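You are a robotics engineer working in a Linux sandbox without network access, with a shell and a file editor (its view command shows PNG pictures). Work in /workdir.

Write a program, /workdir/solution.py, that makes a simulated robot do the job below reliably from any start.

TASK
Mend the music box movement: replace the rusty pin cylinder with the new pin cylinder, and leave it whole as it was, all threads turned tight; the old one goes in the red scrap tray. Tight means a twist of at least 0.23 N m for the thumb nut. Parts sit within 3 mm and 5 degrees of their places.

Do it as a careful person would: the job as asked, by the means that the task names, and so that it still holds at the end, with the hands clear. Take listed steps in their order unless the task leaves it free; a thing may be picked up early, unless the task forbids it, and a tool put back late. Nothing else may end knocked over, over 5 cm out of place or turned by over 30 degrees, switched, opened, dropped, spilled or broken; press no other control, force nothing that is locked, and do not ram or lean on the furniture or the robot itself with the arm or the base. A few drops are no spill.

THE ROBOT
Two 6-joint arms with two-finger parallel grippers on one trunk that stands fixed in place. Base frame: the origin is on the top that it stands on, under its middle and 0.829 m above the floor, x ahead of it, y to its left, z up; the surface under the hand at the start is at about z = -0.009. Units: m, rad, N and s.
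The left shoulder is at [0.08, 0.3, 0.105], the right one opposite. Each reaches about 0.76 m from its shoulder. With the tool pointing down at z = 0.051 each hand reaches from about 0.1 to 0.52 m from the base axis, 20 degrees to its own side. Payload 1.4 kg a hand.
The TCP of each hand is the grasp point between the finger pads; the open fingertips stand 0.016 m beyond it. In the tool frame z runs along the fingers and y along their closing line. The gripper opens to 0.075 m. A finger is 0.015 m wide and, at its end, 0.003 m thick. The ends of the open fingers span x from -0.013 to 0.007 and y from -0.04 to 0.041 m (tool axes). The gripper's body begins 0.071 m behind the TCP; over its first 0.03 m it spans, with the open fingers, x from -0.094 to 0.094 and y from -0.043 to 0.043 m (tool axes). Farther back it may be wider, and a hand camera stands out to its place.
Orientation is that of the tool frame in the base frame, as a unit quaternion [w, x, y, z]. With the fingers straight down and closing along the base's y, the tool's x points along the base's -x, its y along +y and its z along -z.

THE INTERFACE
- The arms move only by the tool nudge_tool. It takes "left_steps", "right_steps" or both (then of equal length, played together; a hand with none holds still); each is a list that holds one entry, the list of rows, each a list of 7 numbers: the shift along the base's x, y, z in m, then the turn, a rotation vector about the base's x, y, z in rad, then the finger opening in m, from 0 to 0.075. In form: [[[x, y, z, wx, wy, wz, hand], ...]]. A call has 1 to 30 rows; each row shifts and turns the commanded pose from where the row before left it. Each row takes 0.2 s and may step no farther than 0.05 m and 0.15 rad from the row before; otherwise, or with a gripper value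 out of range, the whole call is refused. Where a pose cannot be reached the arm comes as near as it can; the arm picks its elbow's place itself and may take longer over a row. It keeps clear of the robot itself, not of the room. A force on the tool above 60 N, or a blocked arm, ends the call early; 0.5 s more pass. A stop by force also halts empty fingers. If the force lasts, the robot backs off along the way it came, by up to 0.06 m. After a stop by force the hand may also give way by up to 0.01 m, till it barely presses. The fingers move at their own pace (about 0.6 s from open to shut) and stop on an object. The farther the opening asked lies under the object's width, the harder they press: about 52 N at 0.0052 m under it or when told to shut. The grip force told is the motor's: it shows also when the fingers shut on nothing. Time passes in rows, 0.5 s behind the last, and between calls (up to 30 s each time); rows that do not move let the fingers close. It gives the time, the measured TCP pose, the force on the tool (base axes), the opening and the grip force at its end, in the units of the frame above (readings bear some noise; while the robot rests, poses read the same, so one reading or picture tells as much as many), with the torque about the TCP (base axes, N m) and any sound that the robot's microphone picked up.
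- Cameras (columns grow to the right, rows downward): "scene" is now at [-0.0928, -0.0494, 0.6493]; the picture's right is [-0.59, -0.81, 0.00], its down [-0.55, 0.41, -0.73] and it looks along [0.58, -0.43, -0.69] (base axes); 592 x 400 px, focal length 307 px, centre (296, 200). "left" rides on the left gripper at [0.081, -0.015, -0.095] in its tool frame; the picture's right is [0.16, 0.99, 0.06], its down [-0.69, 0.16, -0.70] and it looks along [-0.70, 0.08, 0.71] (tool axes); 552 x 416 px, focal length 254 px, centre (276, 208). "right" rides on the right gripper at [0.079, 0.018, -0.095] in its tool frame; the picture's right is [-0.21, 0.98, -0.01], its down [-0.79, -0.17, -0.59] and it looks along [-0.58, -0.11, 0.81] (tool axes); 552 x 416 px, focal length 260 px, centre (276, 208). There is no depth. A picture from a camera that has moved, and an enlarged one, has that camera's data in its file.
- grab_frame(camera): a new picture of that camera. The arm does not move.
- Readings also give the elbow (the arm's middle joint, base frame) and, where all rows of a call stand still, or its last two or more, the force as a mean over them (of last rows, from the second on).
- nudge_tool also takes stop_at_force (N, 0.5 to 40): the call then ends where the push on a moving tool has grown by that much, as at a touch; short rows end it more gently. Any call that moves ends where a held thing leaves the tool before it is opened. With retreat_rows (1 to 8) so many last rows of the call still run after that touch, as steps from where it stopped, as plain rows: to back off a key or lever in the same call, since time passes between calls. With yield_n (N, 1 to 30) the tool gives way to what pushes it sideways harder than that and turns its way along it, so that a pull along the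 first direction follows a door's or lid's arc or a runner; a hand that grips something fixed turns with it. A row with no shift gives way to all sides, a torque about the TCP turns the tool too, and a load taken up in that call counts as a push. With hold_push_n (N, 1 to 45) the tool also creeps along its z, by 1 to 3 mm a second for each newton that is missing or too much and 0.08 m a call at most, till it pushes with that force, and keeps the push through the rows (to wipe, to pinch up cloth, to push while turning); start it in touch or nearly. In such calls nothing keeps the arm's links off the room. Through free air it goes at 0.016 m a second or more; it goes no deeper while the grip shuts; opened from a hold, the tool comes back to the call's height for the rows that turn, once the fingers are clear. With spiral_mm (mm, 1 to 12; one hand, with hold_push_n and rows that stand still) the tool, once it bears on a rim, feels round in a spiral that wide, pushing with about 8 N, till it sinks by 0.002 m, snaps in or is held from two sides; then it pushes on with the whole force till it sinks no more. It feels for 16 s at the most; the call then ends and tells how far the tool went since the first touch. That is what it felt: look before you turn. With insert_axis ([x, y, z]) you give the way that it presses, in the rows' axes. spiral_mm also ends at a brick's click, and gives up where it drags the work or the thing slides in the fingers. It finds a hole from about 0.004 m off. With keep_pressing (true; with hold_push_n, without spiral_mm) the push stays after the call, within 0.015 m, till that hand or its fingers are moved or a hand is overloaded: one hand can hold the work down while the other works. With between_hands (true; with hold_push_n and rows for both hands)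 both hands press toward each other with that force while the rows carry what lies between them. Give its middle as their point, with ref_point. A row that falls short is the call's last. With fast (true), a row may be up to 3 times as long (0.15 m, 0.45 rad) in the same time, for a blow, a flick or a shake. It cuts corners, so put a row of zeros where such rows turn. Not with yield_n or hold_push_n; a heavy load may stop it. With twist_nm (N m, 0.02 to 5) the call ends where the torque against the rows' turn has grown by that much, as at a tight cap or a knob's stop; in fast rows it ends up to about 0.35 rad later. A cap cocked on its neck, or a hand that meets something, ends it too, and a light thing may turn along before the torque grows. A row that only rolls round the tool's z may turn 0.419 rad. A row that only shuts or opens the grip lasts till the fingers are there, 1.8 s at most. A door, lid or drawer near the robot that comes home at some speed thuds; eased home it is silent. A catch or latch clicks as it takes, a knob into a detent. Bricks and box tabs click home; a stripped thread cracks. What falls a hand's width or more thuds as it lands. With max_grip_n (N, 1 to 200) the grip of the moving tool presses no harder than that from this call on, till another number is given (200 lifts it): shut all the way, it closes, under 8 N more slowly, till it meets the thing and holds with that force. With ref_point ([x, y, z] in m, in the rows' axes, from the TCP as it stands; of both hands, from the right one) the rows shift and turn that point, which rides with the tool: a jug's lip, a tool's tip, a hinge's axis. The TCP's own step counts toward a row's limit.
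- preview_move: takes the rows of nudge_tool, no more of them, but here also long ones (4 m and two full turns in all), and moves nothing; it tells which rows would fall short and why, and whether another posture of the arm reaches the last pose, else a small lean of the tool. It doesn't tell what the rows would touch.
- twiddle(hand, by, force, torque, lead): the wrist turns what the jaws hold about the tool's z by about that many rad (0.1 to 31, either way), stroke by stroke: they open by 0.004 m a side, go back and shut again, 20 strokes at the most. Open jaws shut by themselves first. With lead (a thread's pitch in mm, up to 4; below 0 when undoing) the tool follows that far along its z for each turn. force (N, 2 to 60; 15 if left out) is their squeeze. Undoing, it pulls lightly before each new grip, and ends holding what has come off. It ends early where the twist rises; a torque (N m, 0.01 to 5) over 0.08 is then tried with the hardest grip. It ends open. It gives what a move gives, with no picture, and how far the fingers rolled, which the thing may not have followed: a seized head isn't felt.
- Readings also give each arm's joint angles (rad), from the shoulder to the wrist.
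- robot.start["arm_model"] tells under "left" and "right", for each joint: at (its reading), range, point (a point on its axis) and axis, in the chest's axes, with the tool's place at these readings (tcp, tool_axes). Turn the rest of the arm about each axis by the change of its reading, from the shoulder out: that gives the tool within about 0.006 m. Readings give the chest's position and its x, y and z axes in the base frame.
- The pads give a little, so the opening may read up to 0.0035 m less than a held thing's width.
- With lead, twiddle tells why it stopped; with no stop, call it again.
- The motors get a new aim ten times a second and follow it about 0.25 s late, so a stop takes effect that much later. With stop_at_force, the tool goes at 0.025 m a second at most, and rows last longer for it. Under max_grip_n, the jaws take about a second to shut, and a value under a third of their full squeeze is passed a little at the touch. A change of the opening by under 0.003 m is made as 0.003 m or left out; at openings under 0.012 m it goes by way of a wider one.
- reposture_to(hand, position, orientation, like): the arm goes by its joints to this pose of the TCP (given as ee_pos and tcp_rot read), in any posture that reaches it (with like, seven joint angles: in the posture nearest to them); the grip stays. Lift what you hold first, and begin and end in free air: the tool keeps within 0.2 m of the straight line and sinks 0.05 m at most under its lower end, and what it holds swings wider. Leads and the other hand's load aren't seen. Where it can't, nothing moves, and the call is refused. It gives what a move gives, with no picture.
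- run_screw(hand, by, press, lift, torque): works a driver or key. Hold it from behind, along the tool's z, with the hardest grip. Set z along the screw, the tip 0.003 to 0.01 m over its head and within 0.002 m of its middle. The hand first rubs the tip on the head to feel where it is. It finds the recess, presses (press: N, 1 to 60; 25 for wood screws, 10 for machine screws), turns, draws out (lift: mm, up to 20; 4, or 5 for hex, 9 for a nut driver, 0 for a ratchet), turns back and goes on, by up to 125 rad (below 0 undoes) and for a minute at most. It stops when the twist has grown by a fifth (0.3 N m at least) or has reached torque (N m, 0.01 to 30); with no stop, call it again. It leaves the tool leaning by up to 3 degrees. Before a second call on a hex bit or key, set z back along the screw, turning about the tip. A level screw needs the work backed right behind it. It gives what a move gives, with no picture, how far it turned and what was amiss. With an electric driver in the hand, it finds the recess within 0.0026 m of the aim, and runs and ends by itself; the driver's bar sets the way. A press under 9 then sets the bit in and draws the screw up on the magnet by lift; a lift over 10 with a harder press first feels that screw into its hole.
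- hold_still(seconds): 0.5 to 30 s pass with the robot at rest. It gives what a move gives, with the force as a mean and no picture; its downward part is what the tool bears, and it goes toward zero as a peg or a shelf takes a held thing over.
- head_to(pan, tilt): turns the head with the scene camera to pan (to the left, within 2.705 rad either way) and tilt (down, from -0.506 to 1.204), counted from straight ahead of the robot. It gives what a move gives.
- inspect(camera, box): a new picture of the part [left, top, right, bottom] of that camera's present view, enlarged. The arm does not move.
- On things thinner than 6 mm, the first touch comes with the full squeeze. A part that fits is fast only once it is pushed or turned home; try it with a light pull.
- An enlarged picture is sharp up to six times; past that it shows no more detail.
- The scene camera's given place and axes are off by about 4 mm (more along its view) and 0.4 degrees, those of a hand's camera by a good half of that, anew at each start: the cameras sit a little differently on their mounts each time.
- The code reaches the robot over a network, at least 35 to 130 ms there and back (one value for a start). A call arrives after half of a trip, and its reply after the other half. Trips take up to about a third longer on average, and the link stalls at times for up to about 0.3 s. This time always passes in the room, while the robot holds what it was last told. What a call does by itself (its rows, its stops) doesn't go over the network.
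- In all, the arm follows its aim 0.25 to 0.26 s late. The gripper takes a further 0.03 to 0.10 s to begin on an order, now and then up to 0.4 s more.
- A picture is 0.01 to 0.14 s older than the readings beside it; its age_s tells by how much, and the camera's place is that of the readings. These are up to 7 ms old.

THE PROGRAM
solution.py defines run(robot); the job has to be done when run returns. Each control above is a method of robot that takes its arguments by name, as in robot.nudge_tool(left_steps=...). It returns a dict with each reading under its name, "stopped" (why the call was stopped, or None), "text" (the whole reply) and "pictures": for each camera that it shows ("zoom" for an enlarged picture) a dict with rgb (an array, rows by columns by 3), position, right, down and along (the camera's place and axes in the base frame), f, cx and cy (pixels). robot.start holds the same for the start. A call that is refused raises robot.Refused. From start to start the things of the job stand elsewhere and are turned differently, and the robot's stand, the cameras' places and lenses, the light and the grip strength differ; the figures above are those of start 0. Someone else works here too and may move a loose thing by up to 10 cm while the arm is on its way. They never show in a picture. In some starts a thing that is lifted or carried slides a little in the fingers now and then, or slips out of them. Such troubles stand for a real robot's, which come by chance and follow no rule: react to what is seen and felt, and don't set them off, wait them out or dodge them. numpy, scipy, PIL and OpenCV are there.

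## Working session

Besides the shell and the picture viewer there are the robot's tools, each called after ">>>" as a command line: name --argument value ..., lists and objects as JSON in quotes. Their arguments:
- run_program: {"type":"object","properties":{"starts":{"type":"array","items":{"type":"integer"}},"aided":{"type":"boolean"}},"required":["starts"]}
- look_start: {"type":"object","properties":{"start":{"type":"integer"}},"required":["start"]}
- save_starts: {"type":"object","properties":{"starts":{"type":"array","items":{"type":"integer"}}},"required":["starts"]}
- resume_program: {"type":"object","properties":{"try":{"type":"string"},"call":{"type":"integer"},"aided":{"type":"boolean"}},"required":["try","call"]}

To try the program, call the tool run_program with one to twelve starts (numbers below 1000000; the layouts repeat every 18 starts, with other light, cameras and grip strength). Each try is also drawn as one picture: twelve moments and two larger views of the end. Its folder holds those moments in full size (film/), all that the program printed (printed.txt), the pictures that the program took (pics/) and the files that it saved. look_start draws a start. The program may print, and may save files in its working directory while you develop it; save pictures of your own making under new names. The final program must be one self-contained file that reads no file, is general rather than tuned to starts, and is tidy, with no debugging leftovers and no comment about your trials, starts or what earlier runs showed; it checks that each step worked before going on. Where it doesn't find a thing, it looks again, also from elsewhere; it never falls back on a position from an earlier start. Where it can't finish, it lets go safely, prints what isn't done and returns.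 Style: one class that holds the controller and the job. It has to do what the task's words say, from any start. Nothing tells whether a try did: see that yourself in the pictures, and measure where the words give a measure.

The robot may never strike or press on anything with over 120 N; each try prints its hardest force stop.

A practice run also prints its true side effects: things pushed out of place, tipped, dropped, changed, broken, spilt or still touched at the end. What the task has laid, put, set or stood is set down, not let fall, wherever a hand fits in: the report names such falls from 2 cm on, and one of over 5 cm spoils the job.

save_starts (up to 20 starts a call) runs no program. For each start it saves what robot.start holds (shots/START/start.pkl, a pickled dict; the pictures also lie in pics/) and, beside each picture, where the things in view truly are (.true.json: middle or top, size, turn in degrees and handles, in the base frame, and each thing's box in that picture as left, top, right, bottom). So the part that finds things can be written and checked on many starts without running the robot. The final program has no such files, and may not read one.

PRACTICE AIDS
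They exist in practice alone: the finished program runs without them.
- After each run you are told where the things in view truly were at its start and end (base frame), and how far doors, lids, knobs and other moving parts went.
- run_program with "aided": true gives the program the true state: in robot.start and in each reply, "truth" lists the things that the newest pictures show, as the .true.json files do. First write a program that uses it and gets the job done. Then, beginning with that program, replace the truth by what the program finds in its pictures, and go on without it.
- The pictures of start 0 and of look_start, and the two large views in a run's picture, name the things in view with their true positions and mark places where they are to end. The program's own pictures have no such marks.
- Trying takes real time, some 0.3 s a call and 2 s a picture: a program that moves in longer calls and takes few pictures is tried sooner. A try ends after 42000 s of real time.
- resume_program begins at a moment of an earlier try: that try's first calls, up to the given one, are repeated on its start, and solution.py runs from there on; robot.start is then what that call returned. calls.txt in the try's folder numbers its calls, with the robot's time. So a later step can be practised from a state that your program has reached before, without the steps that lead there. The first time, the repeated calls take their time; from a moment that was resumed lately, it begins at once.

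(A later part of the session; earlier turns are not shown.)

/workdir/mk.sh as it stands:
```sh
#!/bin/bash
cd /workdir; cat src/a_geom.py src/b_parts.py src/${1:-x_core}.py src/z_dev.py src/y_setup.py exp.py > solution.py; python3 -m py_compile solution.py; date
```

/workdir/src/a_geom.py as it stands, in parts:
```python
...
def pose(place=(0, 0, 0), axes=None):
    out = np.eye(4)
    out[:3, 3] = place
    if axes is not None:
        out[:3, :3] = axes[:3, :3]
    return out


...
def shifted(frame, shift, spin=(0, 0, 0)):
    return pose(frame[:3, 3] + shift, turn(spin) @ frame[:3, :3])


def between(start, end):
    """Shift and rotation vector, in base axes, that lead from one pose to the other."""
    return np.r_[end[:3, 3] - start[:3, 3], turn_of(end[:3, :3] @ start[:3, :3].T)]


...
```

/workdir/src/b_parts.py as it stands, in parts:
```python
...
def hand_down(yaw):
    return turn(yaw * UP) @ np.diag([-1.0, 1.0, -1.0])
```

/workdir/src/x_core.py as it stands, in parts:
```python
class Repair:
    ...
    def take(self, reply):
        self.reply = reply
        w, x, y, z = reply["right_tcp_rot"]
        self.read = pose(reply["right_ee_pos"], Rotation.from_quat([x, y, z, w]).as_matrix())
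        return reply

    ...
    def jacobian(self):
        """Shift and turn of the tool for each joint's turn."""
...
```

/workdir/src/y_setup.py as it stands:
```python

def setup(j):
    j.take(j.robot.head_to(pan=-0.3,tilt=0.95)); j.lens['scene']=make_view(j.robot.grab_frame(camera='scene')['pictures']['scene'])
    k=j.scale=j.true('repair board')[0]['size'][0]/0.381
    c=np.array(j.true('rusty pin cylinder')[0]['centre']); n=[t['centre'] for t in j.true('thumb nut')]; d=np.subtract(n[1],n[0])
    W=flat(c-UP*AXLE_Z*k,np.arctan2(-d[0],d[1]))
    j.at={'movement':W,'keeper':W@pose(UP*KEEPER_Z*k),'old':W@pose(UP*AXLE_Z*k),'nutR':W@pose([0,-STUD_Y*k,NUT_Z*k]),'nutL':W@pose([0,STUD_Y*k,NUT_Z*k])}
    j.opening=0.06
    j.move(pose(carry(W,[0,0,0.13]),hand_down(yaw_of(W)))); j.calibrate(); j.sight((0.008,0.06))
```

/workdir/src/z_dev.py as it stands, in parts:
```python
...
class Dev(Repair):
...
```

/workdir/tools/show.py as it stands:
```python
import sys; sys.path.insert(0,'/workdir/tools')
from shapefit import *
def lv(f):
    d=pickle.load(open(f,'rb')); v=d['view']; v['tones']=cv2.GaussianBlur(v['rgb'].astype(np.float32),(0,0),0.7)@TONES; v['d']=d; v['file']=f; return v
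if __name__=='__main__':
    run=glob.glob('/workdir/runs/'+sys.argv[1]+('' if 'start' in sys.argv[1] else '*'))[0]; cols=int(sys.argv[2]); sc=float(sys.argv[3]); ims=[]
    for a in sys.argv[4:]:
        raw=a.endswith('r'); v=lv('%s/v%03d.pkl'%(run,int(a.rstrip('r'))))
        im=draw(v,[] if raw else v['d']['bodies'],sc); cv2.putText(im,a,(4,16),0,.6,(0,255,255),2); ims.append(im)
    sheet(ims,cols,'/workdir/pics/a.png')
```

```bash
cd /workdir; ./lg 009 '7,30' | grep -v look | cut -d'M' -f1 | sed 's/n1 op36.0//'; python3 tools/show.py 009 3 1 33 73 76r
```

```text
 #6 r=[9.8 -58.7 -37.5] [-0.1 -1.6 2] n4 op36.0 -> t5.7(2) [368.5 -165.4 91.9] [-0.2 -0.6 9.9] F [4.9 3.2 0.7] 
 #7 r=[-0.2 -2.5 3.1] [0.5 -0.9 0.3]  -> t6.5(1) [368.8 -169 94.8] [0.3 -1.8 10.4] F [4.3 2.1 0.6] 
sight [-1.33 -1.33 0.01] [-0.26 1.9 -1.83] 0.73
measure nutR [0.16 -0.02 -0.28] [0 0 0] 0.79 in hand [-1.5 -2.34 29.36]
 #10 r=[0.5 0 -0.1] [0 -0.1 0]  -> t7.7(1) [369 -169.9 94.6] [0.3 -1.8 10.4] F [2.1 1.4 -0.8] 
 #11 r=[0.5 0 -0.1] [0 -0.1 0]  -> t8.5(1) [369 -169.8 94.7] [0.3 -1.8 10.4] F [2.4 1.1 0.2] 
 #12 r=[0.5 0 -0.1] [0 -0.1 0]  -> t9.2(1) [370.2 -169.2 95.2] [0.4 -2.1 10.3] F [3.7 2.0 0.7] 
 #13 r=[0.5 0 -0.1] [0 -0.1 0]  -> t10.0(1) [370.1 -169.3 94.5] [0.4 -2.1 10.3] F [4.2 2.4 0.9] 
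 #14 r=[-0.5 0 0.1] [0 0.1 0]  -> t10.8(1) [370 -169.3 94.7] [0.4 -2.1 10.3] F [3.4 1.5 1.0] 
 #15 r=[-0.5 0 0.1] [0 0.1 0]  -> t11.6(1) [370 -169.3 94.6] [0.4 -2.1 10.3] F [4.3 2.3 0.7] 
 #16 r=[-0.5 0 0.1] [0 0.1 0]  -> t12.4(1) [369.2 -169.5 95.1] [0.4 -2.3 10.3] F [3.9 2.5 1.5] 
 #17 r=[-0.5 0 0.1] [0 0.1 0]  -> t13.1(1) [369 -169.5 95.1] [0.4 -2.1 10.3] F [3.2 2.1 0.2] 
 #18 r=[-0.5 0 0.1] [0 0.1 0]  -> t13.9(1) [369 -169.5 95.1] [0.4 -2.1 10.3] F [3.0 0.9 1.2] 
 #19 r=[0 0.5 0] [0.2 0 0]  -> t14.7(1) [367.9 -170.3 95.4] [0.3 -1.9 10.3] F [0.1 0.3 -0.4] 
 #20 r=[0 0.5 0] [0.2 0 0]  -> t15.5(1) [368.3 -170.4 95.5] [0.4 -1.9 10.4] F [2.1 1.7 -0.8] 
 #21 r=[0 0.5 0] [0.2 0 0]  -> t16.3(1) [368.2 -170.1 95.5] [0.4 -1.9 10.4] F [1.3 1.2 -0.3] 
 #22 r=[0 0.5 0] [0.2 0 0]  -> t17.0(1) [368.1 -170.1 95.3] [0.6 -1.8 10.3] F [-2.8 0.2 -1.8] 
 #23 r=[0 -0.5 0] [-0.2 0 0]  -> t17.8(1) [368.3 -170.2 95.5] [0.7 -1.8 10.6] F [1.0 1.7 -0.4] 
 #24 r=[0 -0.5 0] [-0.2 0 0]  -> t18.6(1) [368.3 -170.3 95.5] [0.7 -1.8 10.5] F [2.1 1.4 0.4] 
 #25 r=[0 -0.5 0] [-0.2 0 0]  -> t19.4(1) [368 -170.6 95.6] [0.6 -1.7 10.4] F [0.8 1.5 -0.5] 
 #26 r=[0 -0.5 0] [-0.2 0 0]  -> t20.2(1) [368 -170.5 95.5] [0.6 -1.7 10.6] F [0.4 0.5 -0.8] 
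 #27 r=[0 -0.5 0] [-0.2 0 0]  -> t20.9(1) [368 -170.5 95.5] [0.6 -1.7 10.6] F [1.3 -0.1 0.1] 
```

```bash
cd /workdir; cat > exp.py <<'E'
def run(robot):
    j=Dev(robot); j.opening=0.036
    cmd=[j.read.copy()]; f=open('t.txt','w')
    def rep(tag):
        e=between(cmd[0],j.read); J=np.delete(j.jacobian(),2,1); dq=np.linalg.solve(J,e)
        print(tag.ljust(10),j.reply['time'],np.round(e[:3]*1000,1),np.round(np.degrees(e[3:]),1),'dq',np.round(dq*1000).astype(int),'F',np.round(j.reply['right_ft_force']).astype(int),file=f,flush=True)
    def go(tag,d,n=1,still=0):
        d=np.r_[d,np.zeros(6-len(d))]
        j.take(j.robot.nudge_tool(right_steps=[[[*map(float,d/n),j.opening]]*n+[[0.]*6+[j.opening]]*still])); cmd[0]=shifted(cmd[0],d[:3],d[3:]); rep(tag)
    def hold(s):
        j.take(j.robot.hold_still(seconds=s)); rep('hold')
    go('start',between(j.read,pose([0.36,-0.22,0.11],hand_down(0))),6)
    hold(1); hold(3); go('zero',[0,0,0]); go('zero5',[0,0,0],5); go('zero',[0,0,0])
    for n in (3,3,10):
        go('down%d'%n,[0,0,-0.024],n); go('zero',[0,0,0]); go('up',[0,0,0.024],n)
    for a,n in ((-1.4,10),(2.8,20),(-2.8,20),(1.4,10),(-1.4,28),(1.4,28)):
        go('roll%.1f'%a,[0,0,0,0,0,a],n); go('zero',[0,0,0],2)
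    for ax in (3,4,5):
        for s in (1,1,1,-1,-1,-1): go('rot%d %d'%(ax,s),np.eye(6)[ax]*s*0.006)
E
./mk.sh
```

```text
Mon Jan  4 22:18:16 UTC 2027
```

>>> run_program --starts '[4]'

```text
start 4: the program ran to its end; ended at 69 s after 45 calls; force stops 0; side effects: none; picture: runs/010_start4/film.png
truly, at the start (base frame, m): new pin cylinder middle [0.395, -0.307, 0.025], turned -82.0 degrees; bearing keeper middle [0.369, -0.109, 0.059], turned -82.0 degrees; thumb nut middle [0.351, -0.048, 0.061], turned 93.0 degrees; thumb nut middle [0.369, -0.172, 0.059], turned -82.0 degrees; rusty pin cylinder middle [0.36, -0.11, 0.045], turned -82.0 degrees; red scrap tray top [0.301, -0.317, 0.006], turned -82.0 degrees; roller heater lid middle [0.471, 0.294, 0.096], turned to -0.0 degrees (shut 0.0, open 95.0); roller heater middle [0.472, 0.294, 0.03], turned -82.0 degrees; roller heater switch middle [0.413, 0.21, 0.023], turned to -0.0 degrees (shut 0.0, open 50.0); red scrap tray middle [0.301, -0.317, 0.01], turned -82.0 degrees; hot roller middle [0.294, 0.375, 0.025], turned 98.0 degrees; repair board middle [0.331, -0.196, 0.012], turned -82.0 degrees; hair dryer middle [0.282, 0.282, 0.03], turned -82.0 degrees; hair dryer cord middle [0.498, 0.446, 0.05]; curling wand cord middle [0.582, -0.358, 0.044]; cleaner start button middle [0.354, 0.474, 0.02], slid to -0.0 (shut 0.0, open 0.003)
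truly, at the end (base frame, m): new pin cylinder middle [0.395, -0.307, 0.025], turned -82.0 degrees; bearing keeper middle [0.369, -0.109, 0.059], turned -82.0 degrees; thumb nut middle [0.351, -0.048, 0.061], turned 93.0 degrees; thumb nut middle [0.369, -0.172, 0.059], turned -82.0 degrees; rusty pin cylinder middle [0.36, -0.11, 0.045], turned -82.0 degrees; red scrap tray top [0.301, -0.317, 0.006], turned -82.0 degrees; roller heater lid middle [0.471, 0.294, 0.096], turned to -0.0 degrees (shut 0.0, open 95.0); repair board middle [0.331, -0.196, 0.012], turned -82.0 degrees; roller heater middle [0.472, 0.294, 0.03], turned -82.0 degrees; roller heater switch middle [0.413, 0.21, 0.023], turned to -0.0 degrees (shut 0.0, open 50.0); music box movement middle [0.355, -0.111, 0.033], turned -82.0 degrees; red scrap tray middle [0.301, -0.317, 0.01], turned -82.0 degrees; hot roller middle [0.294, 0.375, 0.025], turned 98.0 degrees; hair dryer middle [0.282, 0.282, 0.03], turned -82.0 degrees; hair dryer cord middle [0.498, 0.446, 0.05]; cleaner start button middle [0.354, 0.474, 0.02], slid to -0.0 (shut 0.0, open 0.003)
truly, parts that move: roller heater lid turns from 0 (shut) to 95 (open) degrees: -0 at the start, -0 to -0 on the way, -0 at the end; roller heater switch turns from 0 (shut) to 50 (open) degrees: -0 at the start, -0 to -0 on the way, -0 at the end; cleaner start button slides from 0 (shut) to 3 (open) mm: -0 at the start, -0 to -0 on the way, -0 at the end
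```

```bash
cd /workdir && cat src/a_geom.py && cat src/b_parts.py
```

```text
import cv2
import numpy as np
from scipy.spatial.transform import Rotation

MM = 0.001
UP = np.array([0.0, 0.0, 1.0])
TONES = np.float32([[0.33, 1.2, 0.4], [0.34, -1.2, 0.4], [0.33, 0, -0.8]])  # rgb to grey, red-green, yellow-blue


# ---------------------------------------------------------------- poses

def turn(vector):
    return Rotation.from_rotvec(vector).as_matrix()


def turn_of(matrix):
    return Rotation.from_matrix(matrix[:3, :3]).as_rotvec()


def pose(place=(0, 0, 0), axes=None):
    out = np.eye(4)
    out[:3, 3] = place
    if axes is not None:
        out[:3, :3] = axes[:3, :3]
    return out


def flat(place, yaw):
    return pose(place, turn(yaw * UP))


def inverse(frame):
    return pose(-frame[:3, :3].T @ frame[:3, 3], frame[:3, :3].T)


def carry(frame, points):
    return np.asarray(points, float) @ frame[:3, :3].T + frame[:3, 3]


def shifted(frame, shift, spin=(0, 0, 0)):
    return pose(frame[:3, 3] + shift, turn(spin) @ frame[:3, :3])


def between(start, end):
    """Shift and rotation vector, in base axes, that lead from one pose to the other."""
    return np.r_[end[:3, 3] - start[:3, 3], turn_of(end[:3, :3] @ start[:3, :3].T)]


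def yaw_of(frame):
    """Heading of a frame, taken from its y axis."""
    return np.arctan2(-frame[0, 1], frame[1, 1])


def wrap(angle, period=2 * np.pi):
    return (angle + period / 2) % period - period / 2


def length(vector):
    return np.linalg.norm(vector, axis=-1)


def unit(vector):
    return vector / np.maximum(length(vector)[..., None], 1e-12)


# ---------------------------------------------------------------- shapes

def prism(*rings):
    """Convex solid through rings of corners (mm): its planes, and its edges with their two faces' normals."""
    rings = np.asarray(rings, float) * MM
    nexts, count = np.roll(rings, -1, 1), rings.shape[1]
    cap = np.tile(np.cross(rings[0], nexts[0]).sum(0), (1, count, 1))
    normals = unit(np.vstack([cap, np.cross(nexts[1:] - rings[:-1], rings[1:] - nexts[:-1]), cap]))
    on = np.vstack([rings[:1], (rings[1:] + nexts[1:] + rings[:-1] + nexts[:-1]) / 4, rings[-1:]])
    normals *= np.sign(np.sum(normals * (on - rings.mean((0, 1))), 2))[..., None]
    around = np.stack([rings, nexts, normals[:-1], normals[1:]], 2)
    upward = np.stack([rings[:-1], rings[1:], normals[1:-1], np.roll(normals[1:-1], 1, 1)], 2)
    faces = slice(count - 1, 1 - count)
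    return {"normals": normals.reshape(-1, 3)[faces], "offsets": np.sum(normals * on, 2).ravel()[faces],
            "edges": np.vstack([around, upward]).reshape(-1, 4, 3), "corners": rings.reshape(-1, 3)}


def oblong(x0, x1, y0, y1, z):
    return [(x0, y0, z), (x1, y0, z), (x1, y1, z), (x0, y1, z)]


def box(x0, x1, y0, y1, z0, z1):
    return prism(oblong(x0, x1, y0, y1, z0), oblong(x0, x1, y0, y1, z1))


def rounded_box(x0, x1, y0, y1, z0, z1, radius):
    quarter = np.linspace(0, np.pi / 2, 4)
    angles = np.concatenate([quarter + k * np.pi / 2 for k in (2, 3, 0, 1)])
    rings = []
    for z, lifts in ((z0 + radius, quarter - np.pi / 2), (z1 - radius, quarter)):
        middles = np.repeat(oblong(x0 + radius, x1 - radius, y0 + radius, y1 - radius, z), 4, 0)
        for lift in 0.9 * lifts:
            rings.append(middles + radius * np.c_[np.cos(lift) * np.cos(angles), np.cos(lift) * np.sin(angles),
                                                  np.full(16, np.sin(lift))])
    return prism(*rings)


def circle(a, b, radius, level):
    count = 48 if radius > 8 else 20
    angles = np.arange(count) * 2 * np.pi / count
    radius = radius * (1 + (np.pi / count) ** 2 / 3)
    return np.c_[a + radius * np.cos(angles), b + radius * np.sin(angles), np.full(count, level)]


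def post(x, y, radius, z0, z1):
    return prism(circle(x, y, radius, z0), circle(x, y, radius, z1))


def roller(x, z, radius, y0, y1):
    return prism(circle(x, z, radius, y0)[:, [0, 2, 1]], circle(x, z, radius, y1)[:, [0, 2, 1]])


def scaled(shape, scale):
    return [{"normals": s["normals"], "offsets": s["offsets"] * scale, "corners": s["corners"] * scale,
             "edges": s["edges"] * np.array([scale, scale, 1, 1])[:, None]} for s in shape]


def hidden(points, eye, bodies):
    """Which points lie behind any of the bodies, each a (shape, pose), as seen from the eye."""
    out = np.zeros(len(points), bool)
    for shape, frame in bodies:
        back = inverse(frame)
        start = carry(back, points)
        rays = unit(carry(back, eye) - start)
        for solid in shape:
            middle = solid["corners"].mean(0)
            reach = length(solid["corners"] - middle).max()
            near = np.flatnonzero(~out & (length(np.cross(middle - start, rays)) < reach))
            room = solid["offsets"] - 0.03 * MM - start[near] @ solid["normals"].T
            rate = rays[near] @ solid["normals"].T + 1e-12
            enter = np.where(rate < 0, room / rate, 0).max(1, initial=0)
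            out[near] = enter < np.where(rate > 0, room / rate, np.inf).min(1, initial=np.inf)
    return out


# ---------------------------------------------------------------- pictures

def make_view(picture, camera=None):
    if camera is None:
        camera = pose(picture["position"], Rotation.from_matrix(
            np.c_[picture["right"], picture["down"], picture["along"]]).as_matrix())
    rgb = np.asarray(picture["rgb"], np.uint8)
    tones = cv2.GaussianBlur(rgb.astype(np.float32), (0, 0), 0.7) @ TONES
    return {"rgb": rgb, "tones": tones, "camera": camera, "f": picture["f"],
            "centre": np.array([picture["cx"] - 0.5, picture["cy"] - 0.5]), "size": np.array(rgb.shape[1::-1])}


def project(view, points):
    local = carry(inverse(view["camera"]), points)
    return view["centre"] + view["f"] * local[..., :2] / np.maximum(local[..., 2:], 0.01)


def on_level(view, pixels, height):
    """Where the rays of these pixels meet a level plane."""
    flat_rays = (np.asarray(pixels, float) - view["centre"]) / view["f"]
    rays = np.concatenate([flat_rays, np.ones_like(flat_rays[..., :1])], -1) @ view["camera"][:3, :3].T
    eye = view["camera"][:3, 3]
    return eye + rays * (height - eye[2]) / np.minimum(rays[..., 2:], -0.02)


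def within(view, pixels, margin=3):
    return np.all((pixels > margin) & (pixels < view["size"] - 1 - margin), -1)


def pick(image, pixels):
    pixels = np.float32(pixels)
    rows = pixels.reshape(len(pixels), -1, 2)
    got = cv2.remap(image, rows[..., 0], rows[..., 1], cv2.INTER_LINEAR, borderMode=cv2.BORDER_REPLICATE)
    return got.reshape(pixels.shape[:-1] + image.shape[2:])


def outline(view, shape, frame, others=(), spacing=4):
    """Points along the edges of a shape that the view shows, and the edges' directions, in the shape's axes."""
    edges = np.concatenate([solid["edges"] for solid in shape])
    eye = carry(inverse(frame), view["camera"][:3, 3])
    facing = np.sum(edges[:, 2:] * (eye - edges[:, :1]), 2) > 0
    sharp = np.sum(edges[:, 2] * edges[:, 3], 1) < 0.7
    keep = (facing[:, 0] ^ facing[:, 1]) | (sharp & facing[:, 0])
    ends = project(view, carry(frame, edges[:, :2]))
    spans = np.minimum(length(ends[:, 1] - ends[:, 0]), 1500) * keep
    total = np.cumsum(spans)
    marks = np.arange(spacing / 2, total[-1], spacing)
    index = np.searchsorted(total, marks)
    along = edges[index, 1] - edges[index, 0]
    share = ((total[index] - marks) / spans[index])[:, None]
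    points = edges[index, 1] - along * share
    shown = within(view, project(view, carry(frame, points)))
    proud = points + 0.02 * MM * (edges[index, 2] + edges[index, 3])
    shown[shown] = ~hidden(carry(frame, proud[shown]), view["camera"][:3, 3], [(shape, frame), *others])
    outline.last = (index[shown], share[shown])  # DEV
    return points[shown], unit(along[shown])


def across(view, points, directions):
    """Pixels of edge points, and the edges' normals in the picture."""
    pixels = project(view, points)
    along = unit(project(view, points + 0.1 * MM * directions) - pixels)
    return pixels, np.c_[-along[:, 1], along[:, 0]]


def nearest_edges(view, pixels, normals, reach):
    """For each edge point, the distance along its normal to the likeliest edge, and that edge's weight."""
    steps = np.arange(-np.ceil(reach) - 2, np.ceil(reach) + 3)
    line = pixels[:, None] + steps[:, None] * normals[:, None]
    side = 1.5 * np.c_[-normals[:, 1], normals[:, 0]][:, None]
    profile = sum(pick(view["tones"], line + k * side) for k in (-1, 0, 1)) / 3
    slope = length(profile[:, 2:] - profile[:, :-2])
    before, here, after = slope[:, :-2], slope[:, 1:-1], slope[:, 2:]
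    contrast = here / (profile[:, 2:-2, 0] + 40)
    strength = contrast ** 2 / (contrast ** 2 + 0.1 ** 2) * ((here >= before) & (here > after))
    best = np.argmax(strength * (1 + contrast) * np.exp(-(steps[2:-2] / reach) ** 2), 1)
    at = np.arange(len(best)), best
    fine = (before[at] - after[at]) / np.minimum(2 * (before[at] + after[at] - 2 * here[at]), -1e-6)
    return steps[2:-2][best] + np.clip(fine, -0.5, 0.5), strength[at]


def fit(views, shape, guess, leeway, others=(), reaches=(8, 5, 3, 2), start=None):
    """Moves a shape till its edges lie on the pictures' edges.

    leeway: how far the guess may be off along and about each base axis.
    Returns the pose and the share of the outline that the pictures bear out.
    """
    frame, stiff, support = guess if start is None else start, np.diag(1 / np.square(leeway)), 0.0
    for reach in reaches:
        matches = []
        for view in views:
            points, directions = outline(view, shape, frame, others)
            if len(points) >= 8:
                pixels, normals = across(view, carry(frame, points), directions @ frame[:3, :3].T)
                offset, weight = nearest_edges(view, pixels, normals, reach)
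                matches.append((view, points, pixels + offset[:, None] * normals, normals, weight))
        if not matches:
            return frame, 0.0
        for _ in range(5):
            matrix, pull, borne = stiff.copy(), stiff @ between(frame, guess), []
            for view, points, targets, normals, weight in matches:
                world = carry(frame, points)
                local = carry(inverse(view["camera"]), world)
                miss = np.sum((targets - project(view, world)) * normals, 1)
                slope = np.c_[normals, -np.sum(normals * local[:, :2], 1) / local[:, 2]]
                slope = slope * view["f"] / local[:, 2:] @ view["camera"][:3, :3].T
                rows = np.c_[slope, np.cross(world - frame[:3, 3], slope)]
                trust = 0.2 * weight / (1 + (miss / (0.4 * reach)) ** 2) ** 2
                matrix += rows.T @ (rows * trust[:, None])
                pull += rows.T @ (trust * miss)
                borne.append(weight * np.exp(-(miss / 1.5) ** 2))
            step = np.linalg.solve(matrix, pull)
            frame = shifted(frame, step[:3], step[3:])
        support = float(np.concatenate(borne).mean())
    return frame, support


def edge_maps(view):
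    """For eight directions, how clearly an edge runs across each (half-size picture)."""
    if "maps" not in view:
        tones = view["tones"]
        gx, gy = (cv2.Sobel(tones, -1, k, 1 - k) / (4 * (tones[..., :1] + 40)) for k in (1, 0))
        xx, xy, yy = (cv2.pyrDown(np.sum(a * b, 2)) for a, b in ((gx, gx), (gx, gy), (gy, gy)))
        view["maps"] = []
        for angle in np.arange(8) * np.pi / 8:
            c, s = np.float32([np.cos(2 * angle), np.sin(2 * angle)])
            clear = np.maximum((xx - yy) * c + 2 * xy * s, 0) / (xx + yy + 1e-9)
            strength = clear ** 3 * (xx + yy) / (xx + yy + 0.08 ** 2)
            view["maps"].append(cv2.GaussianBlur(strength, (0, 0), 0.7))
    return view["maps"]


def best_shifts(view, pixels, normals, radius, count):
    """The shifts in the picture that lay most of the edge points on edges: (score, shift) pairs."""
    r = max(1, int(radius / 2))
    maps = [cv2.copyMakeBorder(m, r, r, r, r, cv2.BORDER_CONSTANT, value=0.1) for m in edge_maps(view)]
    bins = np.round(np.arctan2(normals[:, 1], normals[:, 0]) * 8 / np.pi).astype(int) % 8
    votes = np.zeros((2 * r + 1, 2 * r + 1), np.float32)
    for (u, v), k in zip(np.round(pixels / 2).astype(int), bins):
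        votes += maps[k][v:v + 2 * r + 1, u:u + 2 * r + 1]
    found = []
    for _ in range(count):
        _, score, _, at = cv2.minMaxLoc(votes)
        found.append((score / len(pixels), 2.0 * (np.array(at) - r)))
        cv2.circle(votes, at, 3, 0, -1)
    return found


def search(view, shape, guesses, radius, others=(), count=3, level=True):
    """The best starting poses within radius (m) of the guesses, shifted on the level or across the view."""
    found = []
    for guess in guesses:
        points, directions = outline(view, shape, guess, others, 5)
        if len(points) < 8:
            continue
        world = carry(guess, points)
        middle = world.mean(0)
        per_pixel = carry(inverse(view["camera"]), middle)[2] / view["f"]
        pixels, normals = across(view, world, directions @ guess[:3, :3].T)
        for score, shift in best_shifts(view, pixels, normals, min(radius / per_pixel, 400), count):
            if level:
                move = on_level(view, project(view, middle) + shift, middle[2]) - middle
            else:
                move = view["camera"][:3, :2] @ shift * per_pixel
            found.append((score, shifted(guess, move)))
    return [frame for _, frame in sorted(found, key=lambda pair: -pair[0])[:count]]


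# ---------------------------------------------------------------- the parts, in mm at their nominal size
# The movement's axes: origin on its underside midway between the studs, x away from the comb, y away from the key.

SIDES = (-1, 1)
STUD_Y, AXLE_Z, KEEPER_Z, NUT_Z = 63 * MM, 42.4 * MM, 46.4 * MM, 63.3 * MM
MOVEMENT = [
    rounded_box(-55.35, 44.9, -81.2, 81.2, 0.4, 18.9, 3.35),
    box(-47.5, 39.9, -73.9, 73.9, 21.1, 21.2),
    box(-42, -29.2, -27.05, 31.15, 21.2, 33.8),
    box(-29.2, -10, -27.05, 31.15, 32.6, 33.8),
    *[post(-35.25, y, 2.75, 33.8, 34.3) for y in (-15.3, 19)],
    *[post(0, 63 * s, 6.6, 21.2, 46.4) for s in SIDES],
    *[box(-8.4, 8.4, 40.4 * s, 49.45 * s, 21.2, 46.3) for s in SIDES],
    *[box(-8.5, 8.5, 51.25 * s, 55.15 * s, 21.2, 46.3) for s in SIDES]]
KEEPER = [
    box(17.15, 28.5, -39.3, 39.3, 0, 4.2), post(22.85, 0, 5.5, 4.2, 19.2),
    *[box(-10.45, 10.45, 39.3 * s, 72.45 * s, 0, 4.2) for s in SIDES],
    *[box(10.45, 28.5, 39.3 * s, 50.4 * s, 0, 4.2) for s in SIDES]]
CYLINDER = [roller(0, 0, 11.4, -30.45, 33.3), roller(0, 0, 13.5, -35.5, -30.45), roller(0, 0, 2.8, -50, 50)]
NUT = [post(0, 0, 11.95, -9.55, 0), post(0, 0, 3.1, -1, 0.01)]
TIP = 16 * MM


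def fingers(opening, ends_only=False):
    """The fingers, and the gripper's body, in the tool's axes."""
    half, solids = opening / 2 / MM, []
    for s in SIDES:
        rings = [oblong(x0, x1, s * (half + y0), s * (half + y1), z) for x0, x1, y0, y1, z in (
            (-6.8, 4.8, 0, 3, 16), (-30.3, 5.4, 0.7, 7.5, -11.2), (-46.6, 5.4, 2, 15.3, -30), (-55, 6, 2, 32, -71))]
        tip, middle, root = (prism(a, b) for a, b in zip(rings, rings[1:]))
        solids += [{**tip, "edges": tip["edges"][np.r_[0:4, 8:12]]}, {**middle, "edges": middle["edges"][8:]}]
        solids += [] if ends_only else [root]
    return solids + ([] if ends_only else [box(-80, 5, -50, 50, -110, -68)])


def hand_down(yaw):
    return turn(yaw * UP) @ np.diag([-1.0, 1.0, -1.0])
```

```bash
cd /workdir && cat src/x_core.py src/z_dev.py src/y_setup.py exp.py mk.sh lg; cat runs/010_start4/t.txt
```

```text
class Repair:
    def __init__(self, robot):
        self.robot = robot
        self.opening = 0.075
        self.take(robot.start)
        self.lens = {name: make_view(p) for name, p in robot.start.get("pictures",{}).items()}
        if 'right' in self.lens:
            self.given_mount = inverse(self.read) @ self.lens["right"]["camera"]
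            self.mount = self.given_mount
        self.arm = robot.start['arm_model']['right']
        self.error = np.zeros(6)
        self.scale = 1.0
        self.at = {}

    def take(self, reply):
        self.reply = reply
        w, x, y, z = reply["right_tcp_rot"]
        self.read = pose(reply["right_ee_pos"], Rotation.from_quat([x, y, z, w]).as_matrix())
        return reply

    def tool(self):
        return shifted(self.read, self.error[:3], self.error[3:])

    def shape(self, name):
        return scaled({"movement": MOVEMENT, "keeper": KEEPER, "old": CYLINDER, "new": CYLINDER}.get(name, NUT), self.scale)

    def bodies(self, *but):
        return [(self.shape(n), f) for n, f in self.at.items() if n not in but] + [(fingers(self.reply["right_opening"]), self.tool())]

    def nudge(self, delta, pace=0.02, still=0, **options):
        delta = np.r_[delta, np.zeros(6 - len(delta))]
        count = int(min(28, max(1, np.ceil(length(delta[:3]) / pace), np.ceil(length(delta[3:]) / 0.14))))
        rows = [[*map(float, delta / count), self.opening]] * count + [[0.0] * 6 + [self.opening]] * still
        return self.take(self.robot.nudge_tool(right_steps=[rows], **options))

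    def move(self, goal, tolerance=None, pace=0.02):
        self.nudge(between(self.tool(), goal), pace)
        for _ in range(8 if tolerance else 0):
            miss = between(self.tool(), goal)
            if length(miss[:3]) < tolerance and length(miss[3:]) < 10 * tolerance:
                return True
            self.nudge(0.8 * miss)

    def look(self, camera, points):
        lens = self.lens[camera]
        if camera == "right":
            lens = {**lens, "camera": self.tool() @ self.mount}
        pixels = np.clip(project(lens, points), 0, lens["size"])
        share = np.clip(np.max((np.ptp(pixels, axis=0) + 24) / lens["size"]), 1 / 6, 1)
        size = np.round(lens["size"] * share)
        corner = np.clip(np.round((pixels.max(0) + pixels.min(0) - size) / 2), 0, lens["size"] - size)
        view = make_view(self.robot.inspect(camera=camera, box=[int(v) for v in (*corner, *(corner + size))])["pictures"]["zoom"])
        if camera == "right":
            self.read = view["camera"] @ inverse(self.given_mount)
            view["camera"] = self.tool() @ self.mount
        return view

    def corners(self, name):
        return carry(self.at[name], np.concatenate([s["corners"] for s in self.shape(name)]))

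    def calibrate(self):
        shape = fingers(self.reply["right_opening"], True)
        view = self.look("right", carry(self.tool(), np.concatenate([s["corners"] for s in shape])))
        view["camera"] = self.given_mount
        found, support = max((fit([view], shape, np.eye(4), [0.003] * 3 + [1e-5] * 3, start=s) for s in search(view, shape, [np.eye(4)], 0.008, level=False)), key=lambda f: f[1])
        self.mount = inverse(found) @ self.given_mount
        self.log('calib', found[:3, 3] * 1000, support)

    def sight(self, leeway=(0.002, 0.008)):
        view = self.look("right", self.corners("movement"))
        shape, known, others = self.shape("movement"), self.at["movement"], self.bodies("movement")
        starts = search(view, shape, [shifted(known, 0, a * UP) for a in (-leeway[1], 0, leeway[1])], 3 * leeway[0], others, level=False)
        found, support = max((fit([view], shape, known, np.repeat(leeway, 3), others, start=s) for s in starts), key=lambda f: f[1])
        self.error = between(self.read, known @ inverse(found) @ self.tool())
        view["camera"] = self.tool() @ self.mount
        self.log('sight', self.error[:3] * 1000, np.degrees(self.error[3:]), round(support, 2))
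        return view

    def measure(self, name, leeway, view=None):
        view = view or self.look("right", self.corners(name))
        shape, known, others = self.shape(name), self.at[name], self.bodies(name)
        starts = search(view, shape, [known], 3 * max(leeway[:3]), others, level=False)
        found, support = max((fit([view], shape, known, leeway, others, start=s) for s in starts), key=lambda f: f[1])
        d = between(known, found)
        self.log('measure', name, d[:3] * 1000, np.degrees(d[3:]), round(support, 2), 'in hand', (inverse(self.tool()) @ found)[:3, 3] * 1000)
        self.at[name] = found
        return view

    def jacobian(self):
        """Shift and turn of the tool for each joint's turn."""
        frame, axes, points = np.eye(4), [], []
        for angle, at, point, axis in zip(self.reply["right_joint angles"], self.arm["at"], self.arm["point"], self.arm["axis"]):
            axes.append(frame[:3, :3] @ axis)
            points.append(carry(frame, point))
            frame = frame @ pose(point, turn(np.multiply(axis, angle - at))) @ pose(np.negative(point))
        return np.c_[np.cross(axes, carry(frame, self.arm["tcp"]) - points), axes].T

    def trim(self, miss):
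        wrist = self.jacobian()[:, 4:]
        self.nudge(wrist @ np.linalg.solve(wrist[[0, 1, 5]], np.asarray(miss)[[0, 1, 5]]))


# ================================================================ development harness
import pickle, time, sys, traceback
np.set_printoptions(precision=2, suppress=True, linewidth=200)


class Spy:
    def __init__(self, robot, job):
        self._r, self._j, self.start, self.Refused = robot, job, robot.start, robot.Refused

    def __getattr__(self, name):
        def call(**kw):
            j = self._j
            j.flush_view()
            pickle.dump((j.n, {k: v for k, v in j.__dict__.items() if k not in ('robot', 'f', 'sf', 'pending', 'lens', 'reply')}), j.sf); j.sf.flush()
            j.n += 1
            t0 = time.time(); r = getattr(self._r, name)(**kw); dt = time.time() - t0
            j.truth = r.get('truth', j.truth)
            if 'right_ee_pos' in r:
                kw = dict(kw)
                for h in ('right', 'left'):
                    if h + '_steps' in kw:
                        a = np.array(kw.pop(h + '_steps')[0]); s = a[:, :6].sum(0)
                        kw[h[0]] = '%s %s n%d op%.1f' % (np.round(s[:3] * 1000, 1), np.round(np.degrees(s[3:]), 1), len(a), a[-1, 6] * 1000)
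                extra = [l for l in r['text'].split('\n') if not l.startswith(('left_', 'right_', 'chest', 'head', 'time', 'right joints', 'left joints'))]
                w, x, y, z = r['right_tcp_rot']; R = Rotation.from_quat([x, y, z, w]).as_matrix() @ hand_down(0).T
                j.log('  #%d' % j.n, name.replace('nudge_tool', ''), *['%s=%s' % kv for kv in kw.items()], '-> t%s(%.0f)' % (r['time'], dt), np.array(r['right_ee_pos']) * 1000,
                      np.round(Rotation.from_matrix(R).as_euler('zyx', degrees=True)[::-1], 1), 'F', r['right_ft_force'], 'Mz', r['right_moment'][2], 'op %.1f' % (r['right_opening'] * 1000), r['right_grip_force'], r['stopped'] or '', extra or '')
            return r
        return call


class Dev(Repair):
    def __init__(self, robot, resume=None):
        self.f, self.sf, self.n, self.pending, self.truth = open('log.txt', 'w'), open('states.pkl', 'wb'), 0, None, robot.start.get('truth')
        if resume:
            self.robot = Spy(robot, self)
            with open('../%s/states.pkl' % resume[0], 'rb') as f:
                while True:
                    n, st = pickle.load(f)
                    if n == resume[1]: break
            self.__dict__.update(st); self.lens = pickle.load(open('../%s/lens.pkl' % resume[0], 'rb'))
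            self.take(self.robot.hold_still(seconds=0.5))
        else:
            super().__init__(Spy(robot, self))

    def log(self, *a):
        print(*a, file=self.f, flush=True)

    def flush_view(self):
        if self.pending:
            v, n = self.pending; self.pending = None
            pickle.dump(self.lens, open('lens.pkl', 'wb'))
            pickle.dump({'view': {k: x for k, x in v.items() if k not in ('tones', 'maps')}, 'at': dict(self.at), 'scale': self.scale, 'tool': self.tool(), 'opening': self.reply['right_opening'], 'truth': self.truth, 'bodies': self.bodies()}, open('v%03d.pkl' % n, 'wb'))

    def look(self, *a, **k):
        v = super().look(*a, **k); self.pending = (v, self.n); self.log('  #%d look' % self.n, a[0]); return v

    def true(self, name):
        return sorted([t for t in self.truth if t['name'] == name and 'centre' in t], key=lambda t: t['centre'][1])

    def tell(self):
        self.log('TRUE', *['%s %s y%s t%s;' % (t['name'][:9], np.array(t['centre']) * 1000, t['yaw'], t['tilt']) for t in self.truth or [] if 'centre' in t and any(k in t['name'] for k in ('cylinder', 'keeper', 'nut', 'movement'))])

    def finish(self):
        self.flush_view()
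        pickle.dump((self.n, {k: v for k, v in self.__dict__.items() if k not in ('robot', 'f', 'sf', 'pending', 'lens', 'reply')}), self.sf); self.sf.flush()

def setup(j):
    j.take(j.robot.head_to(pan=-0.3,tilt=0.95)); j.lens['scene']=make_view(j.robot.grab_frame(camera='scene')['pictures']['scene'])
    k=j.scale=j.true('repair board')[0]['size'][0]/0.381
    c=np.array(j.true('rusty pin cylinder')[0]['centre']); n=[t['centre'] for t in j.true('thumb nut')]; d=np.subtract(n[1],n[0])
    W=flat(c-UP*AXLE_Z*k,np.arctan2(-d[0],d[1]))
    j.at={'movement':W,'keeper':W@pose(UP*KEEPER_Z*k),'old':W@pose(UP*AXLE_Z*k),'nutR':W@pose([0,-STUD_Y*k,NUT_Z*k]),'nutL':W@pose([0,STUD_Y*k,NUT_Z*k])}
    j.opening=0.06
    j.move(pose(carry(W,[0,0,0.13]),hand_down(yaw_of(W)))); j.calibrate(); j.sight((0.008,0.06))
def run(robot):
    j=Dev(robot); j.opening=0.036
    cmd=[j.read.copy()]; f=open('t.txt','w')
    def rep(tag):
        e=between(cmd[0],j.read); J=np.delete(j.jacobian(),2,1); dq=np.linalg.solve(J,e)
        print(tag.ljust(10),j.reply['time'],np.round(e[:3]*1000,1),np.round(np.degrees(e[3:]),1),'dq',np.round(dq*1000).astype(int),'F',np.round(j.reply['right_ft_force']).astype(int),file=f,flush=True)
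    def go(tag,d,n=1,still=0):
        d=np.r_[d,np.zeros(6-len(d))]
        j.take(j.robot.nudge_tool(right_steps=[[[*map(float,d/n),j.opening]]*n+[[0.]*6+[j.opening]]*still])); cmd[0]=shifted(cmd[0],d[:3],d[3:]); rep(tag)
    def hold(s):
        j.take(j.robot.hold_still(seconds=s)); rep('hold')
    go('start',between(j.read,pose([0.36,-0.22,0.11],hand_down(0))),6)
    hold(1); hold(3); go('zero',[0,0,0]); go('zero5',[0,0,0],5); go('zero',[0,0,0])
    for n in (3,3,10):
        go('down%d'%n,[0,0,-0.024],n); go('zero',[0,0,0]); go('up',[0,0,0.024],n)
    for a,n in ((-1.4,10),(2.8,20),(-2.8,20),(1.4,10),(-1.4,28),(1.4,28)):
        go('roll%.1f'%a,[0,0,0,0,0,a],n); go('zero',[0,0,0],2)
    for ax in (3,4,5):
        for s in (1,1,1,-1,-1,-1): go('rot%d %d'%(ax,s),np.eye(6)[ax]*s*0.006)
#!/bin/bash
cd /workdir; cat src/a_geom.py src/b_parts.py src/${1:-x_core}.py src/z_dev.py src/y_setup.py exp.py > solution.py; python3 -m py_compile solution.py; date
#!/bin/bash
# lg run [sed range]
f=$(ls -d /workdir/runs/$1 2>/dev/null || ls -d /workdir/runs/$1* | head -1)
tr -s ' ' < $f/log.txt | tr -d ',' | sed 's/\[ /[/g; s/ \]/]/g; s/-0\.\([] ]\)/0\1/g; s/\.\([] ]\)/\1/g' | sed -n "${2:-1,\$}p"
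start      1.8 [ 0.2 -0.5 -1.7] [0.3 0.7 0.2] dq [-5 11 -5  5 -8 -9] F [4 0 2]
hold       3.4 [ 0.  -0.4 -1.7] [0.3 0.8 0.3] dq [ -5  12  -7   7  -9 -11] F [4 1 2]
hold       6.9 [ 0.  -0.4 -1.7] [0.3 0.8 0.3] dq [ -5  12  -7   7  -9 -11] F [4 1 1]
zero       7.7 [ 0.  -0.4 -1.7] [0.3 0.8 0.3] dq [ -5  12  -7   7  -9 -11] F [3 1 2]
zero5      9.3 [ 0.  -0.4 -1.7] [0.3 0.8 0.3] dq [ -5  12  -7   7  -9 -11] F [4 0 1]
zero       10.1 [ 0.  -0.4 -1.7] [0.3 0.8 0.3] dq [ -5  12  -7   7  -9 -11] F [4 1 1]
down3      11.2 [-0.6  0.1 -0.2] [0.3 0.5 0.2] dq [-2  4 -3  6 -8 -6] F [5 1 1]
zero       12.0 [-0.1  0.2 -0.4] [0.3 0.5 0.2] dq [-2  6 -5  6 -8 -7] F [3 1 1]
up         13.2 [-1.  -0.1 -5.9] [0.3 1.  0.2] dq [ -4  13  10  -6 -10  -8] F [ 0 -1 -2]
down3      14.4 [1.8 0.4 2.3] [0.5 0.1 0.2] dq [ -3   7 -18  11  -8  -7] F [2 0 1]
zero       15.2 [1.8 0.4 2.3] [0.5 0.1 0.2] dq [ -3   7 -18  11  -8  -7] F [2 0 1]
up         16.4 [-0.7 -0.7 -6.8] [0.2 0.9 0.2] dq [ -4  12  14 -11  -7  -9] F [-1  0 -2]
down10     18.9 [ 1.5 -0.1  1.7] [0.3 0.2 0.2] dq [ -4   7 -16  11  -7  -8] F [2 0 1]
zero       19.7 [ 1.5 -0.1  1.7] [0.3 0.2 0.2] dq [ -4   7 -16  11  -7  -8] F [2 1 0]
up         22.3 [-1.7 -1.  -6.7] [0.2 1.1 0.2] dq [-5 12 15 -8 -8 -9] F [-1  0 -2]
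roll-1.4   24.9 [ 0.2 -0.1 -1. ] [-0.   0.5  0.5] dq [ 0 10 -8  6  0 -9] F [4 1 0]
zero       25.9 [ 0.2 -0.1 -1.1] [-0.   0.5  0.5] dq [ 0 10 -7  6  0 -9] F [3 1 2]
roll2.8    30.4 [ 0.4 -0.8 -2.4] [-0.1  0.5 -0.5] dq [-4 10 -3  1 -1  5] F [5 2 2]
zero       31.4 [ 0.4 -0.9 -2.5] [-0.2  0.6 -0.5] dq [-4 12 -4  3 -1  5] F [4 1 1]
roll-2.8   36.0 [ 0.6  0.8 -0.9] [-0.1  0.6  0.8] dq [  3  14 -13   9   1 -10] F [4 1 2]
zero       37.0 [ 0.7  0.8 -0.9] [-0.1  0.6  0.8] dq [  3  15 -13   9   1 -10] F [3 0 1]
roll1.4    39.5 [-1.  -1.9  0.4] [ 0.   0.  -0.8] dq [-6 -6  6  0  0  8] F [-6 -1 -2]
zero       40.5 [-0.9 -1.9  0.4] [ 0.  -0.1 -0.8] dq [-6 -8  8 -2  0  8] F [-4 -1 -2]
roll-1.4   46.7 [-0.3  0.5 -0.9] [-0.2  0.6  0.6] dq [  3  11 -10  10   3  -7] F [1 1 0]
zero       47.7 [-0.4  0.6 -0.9] [-0.2  0.6  0.6] dq [  4  11 -10  10   2  -7] F [2 0 2]
roll1.4    53.9 [-0.9 -1.3  0.7] [ 0.  -0.2 -0.6] dq [-4 -9  8 -3  1  6] F [ 2 -1  0]
zero       54.9 [-0.9 -1.3  0.6] [ 0.1 -0.2 -0.6] dq [-5 -9  9 -4 -1  5] F [-2  0  0]
rot3 1     55.6 [-0.8 -1.4  0.6] [-0.2 -0.2 -0.5] dq [-2 -8  7 -2  5  6] F [-2  0  0]
rot3 1     56.4 [-0.7 -1.3  0.6] [-0.5 -0.2 -0.3] dq [ 0 -6  5 -1  9  6] F [-1  0  0]
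rot3 1     57.2 [-0.7 -1.4  0.6] [-0.8 -0.2 -0.3] dq [ 3 -5  3  1 15  9] F [-1 -2  0]
rot3 -1    58.0 [-0.7 -1.7  0.7] [-0.5 -0.2 -0.3] dq [-1 -7  5 -1  9  5] F [-2  0  0]
rot3 -1    58.8 [-0.7 -1.7  0.7] [-0.1 -0.2 -0.3] dq [-4 -8  7 -2  3  2] F [-2 -1  0]
rot3 -1    59.5 [-0.9 -1.3  0.7] [ 0.2 -0.2 -0.3] dq [-5 -9  9 -4 -3  1] F [-2  0  0]
rot4 1     60.3 [-1.3 -1.5  1. ] [ 0.1 -0.2 -0.3] dq [ -5 -11  10  -3  -1   1] F [-4  0 -1]
rot4 1     61.1 [-1.3 -1.7  0.4] [ 0.1 -0.2 -0.3] dq [ -5 -11  12  -6  -1   1] F [-4 -1 -2]
rot4 1     61.9 [-1.  -1.8  0.8] [-0.  -0.3 -0.3] dq [ -4 -11  11  -5   1   2] F [-6 -1 -2]
rot4 -1    62.6 [-0.5 -1.5  0.9] [-0.  -0.1 -0.2] dq [-4 -5  3  0  0  0] F [-1 -1 -1]
rot4 -1    63.4 [-0.6 -1.5  0.9] [-0.   0.2 -0.2] dq [-5  0 -3  7 -1 -1] F [-2 -1  0]
rot4 -1    64.2 [ 1.1 -0.8  0.5] [ 0.1  0.1 -0.2] dq [-4  5 -8  5 -2 -1] F [1 0 0]
rot5 1     65.0 [ 0.9 -0.7  0.5] [ 0.1  0.2 -0.5] dq [-5  6 -9  7 -3  3] F [2 0 0]
rot5 1     65.8 [ 1.  -0.7  0.5] [ 0.1  0.2 -0.8] dq [-6  6 -9  7 -3  8] F [1 0 0]
rot5 1     66.5 [ 0.8 -0.5  0.5] [ 0.1  0.2 -0.6] dq [-4  6 -9  7 -3  6] F [0 0 0]
rot5 -1    67.3 [ 0.8 -0.5  0.5] [ 0.1  0.2 -0.2] dq [-4  6 -9  7 -3  0] F [1 0 0]
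rot5 -1    68.1 [ 0.9 -0.8  0.5] [ 0.1  0.2 -0. ] dq [-4  6 -9  7 -3 -4] F [2 0 0]
rot5 -1    68.9 [ 1.  -0.9  0.5] [0.1 0.2 0. ] dq [ -4   6 -10   7  -3  -4] F [2 0 1]
```

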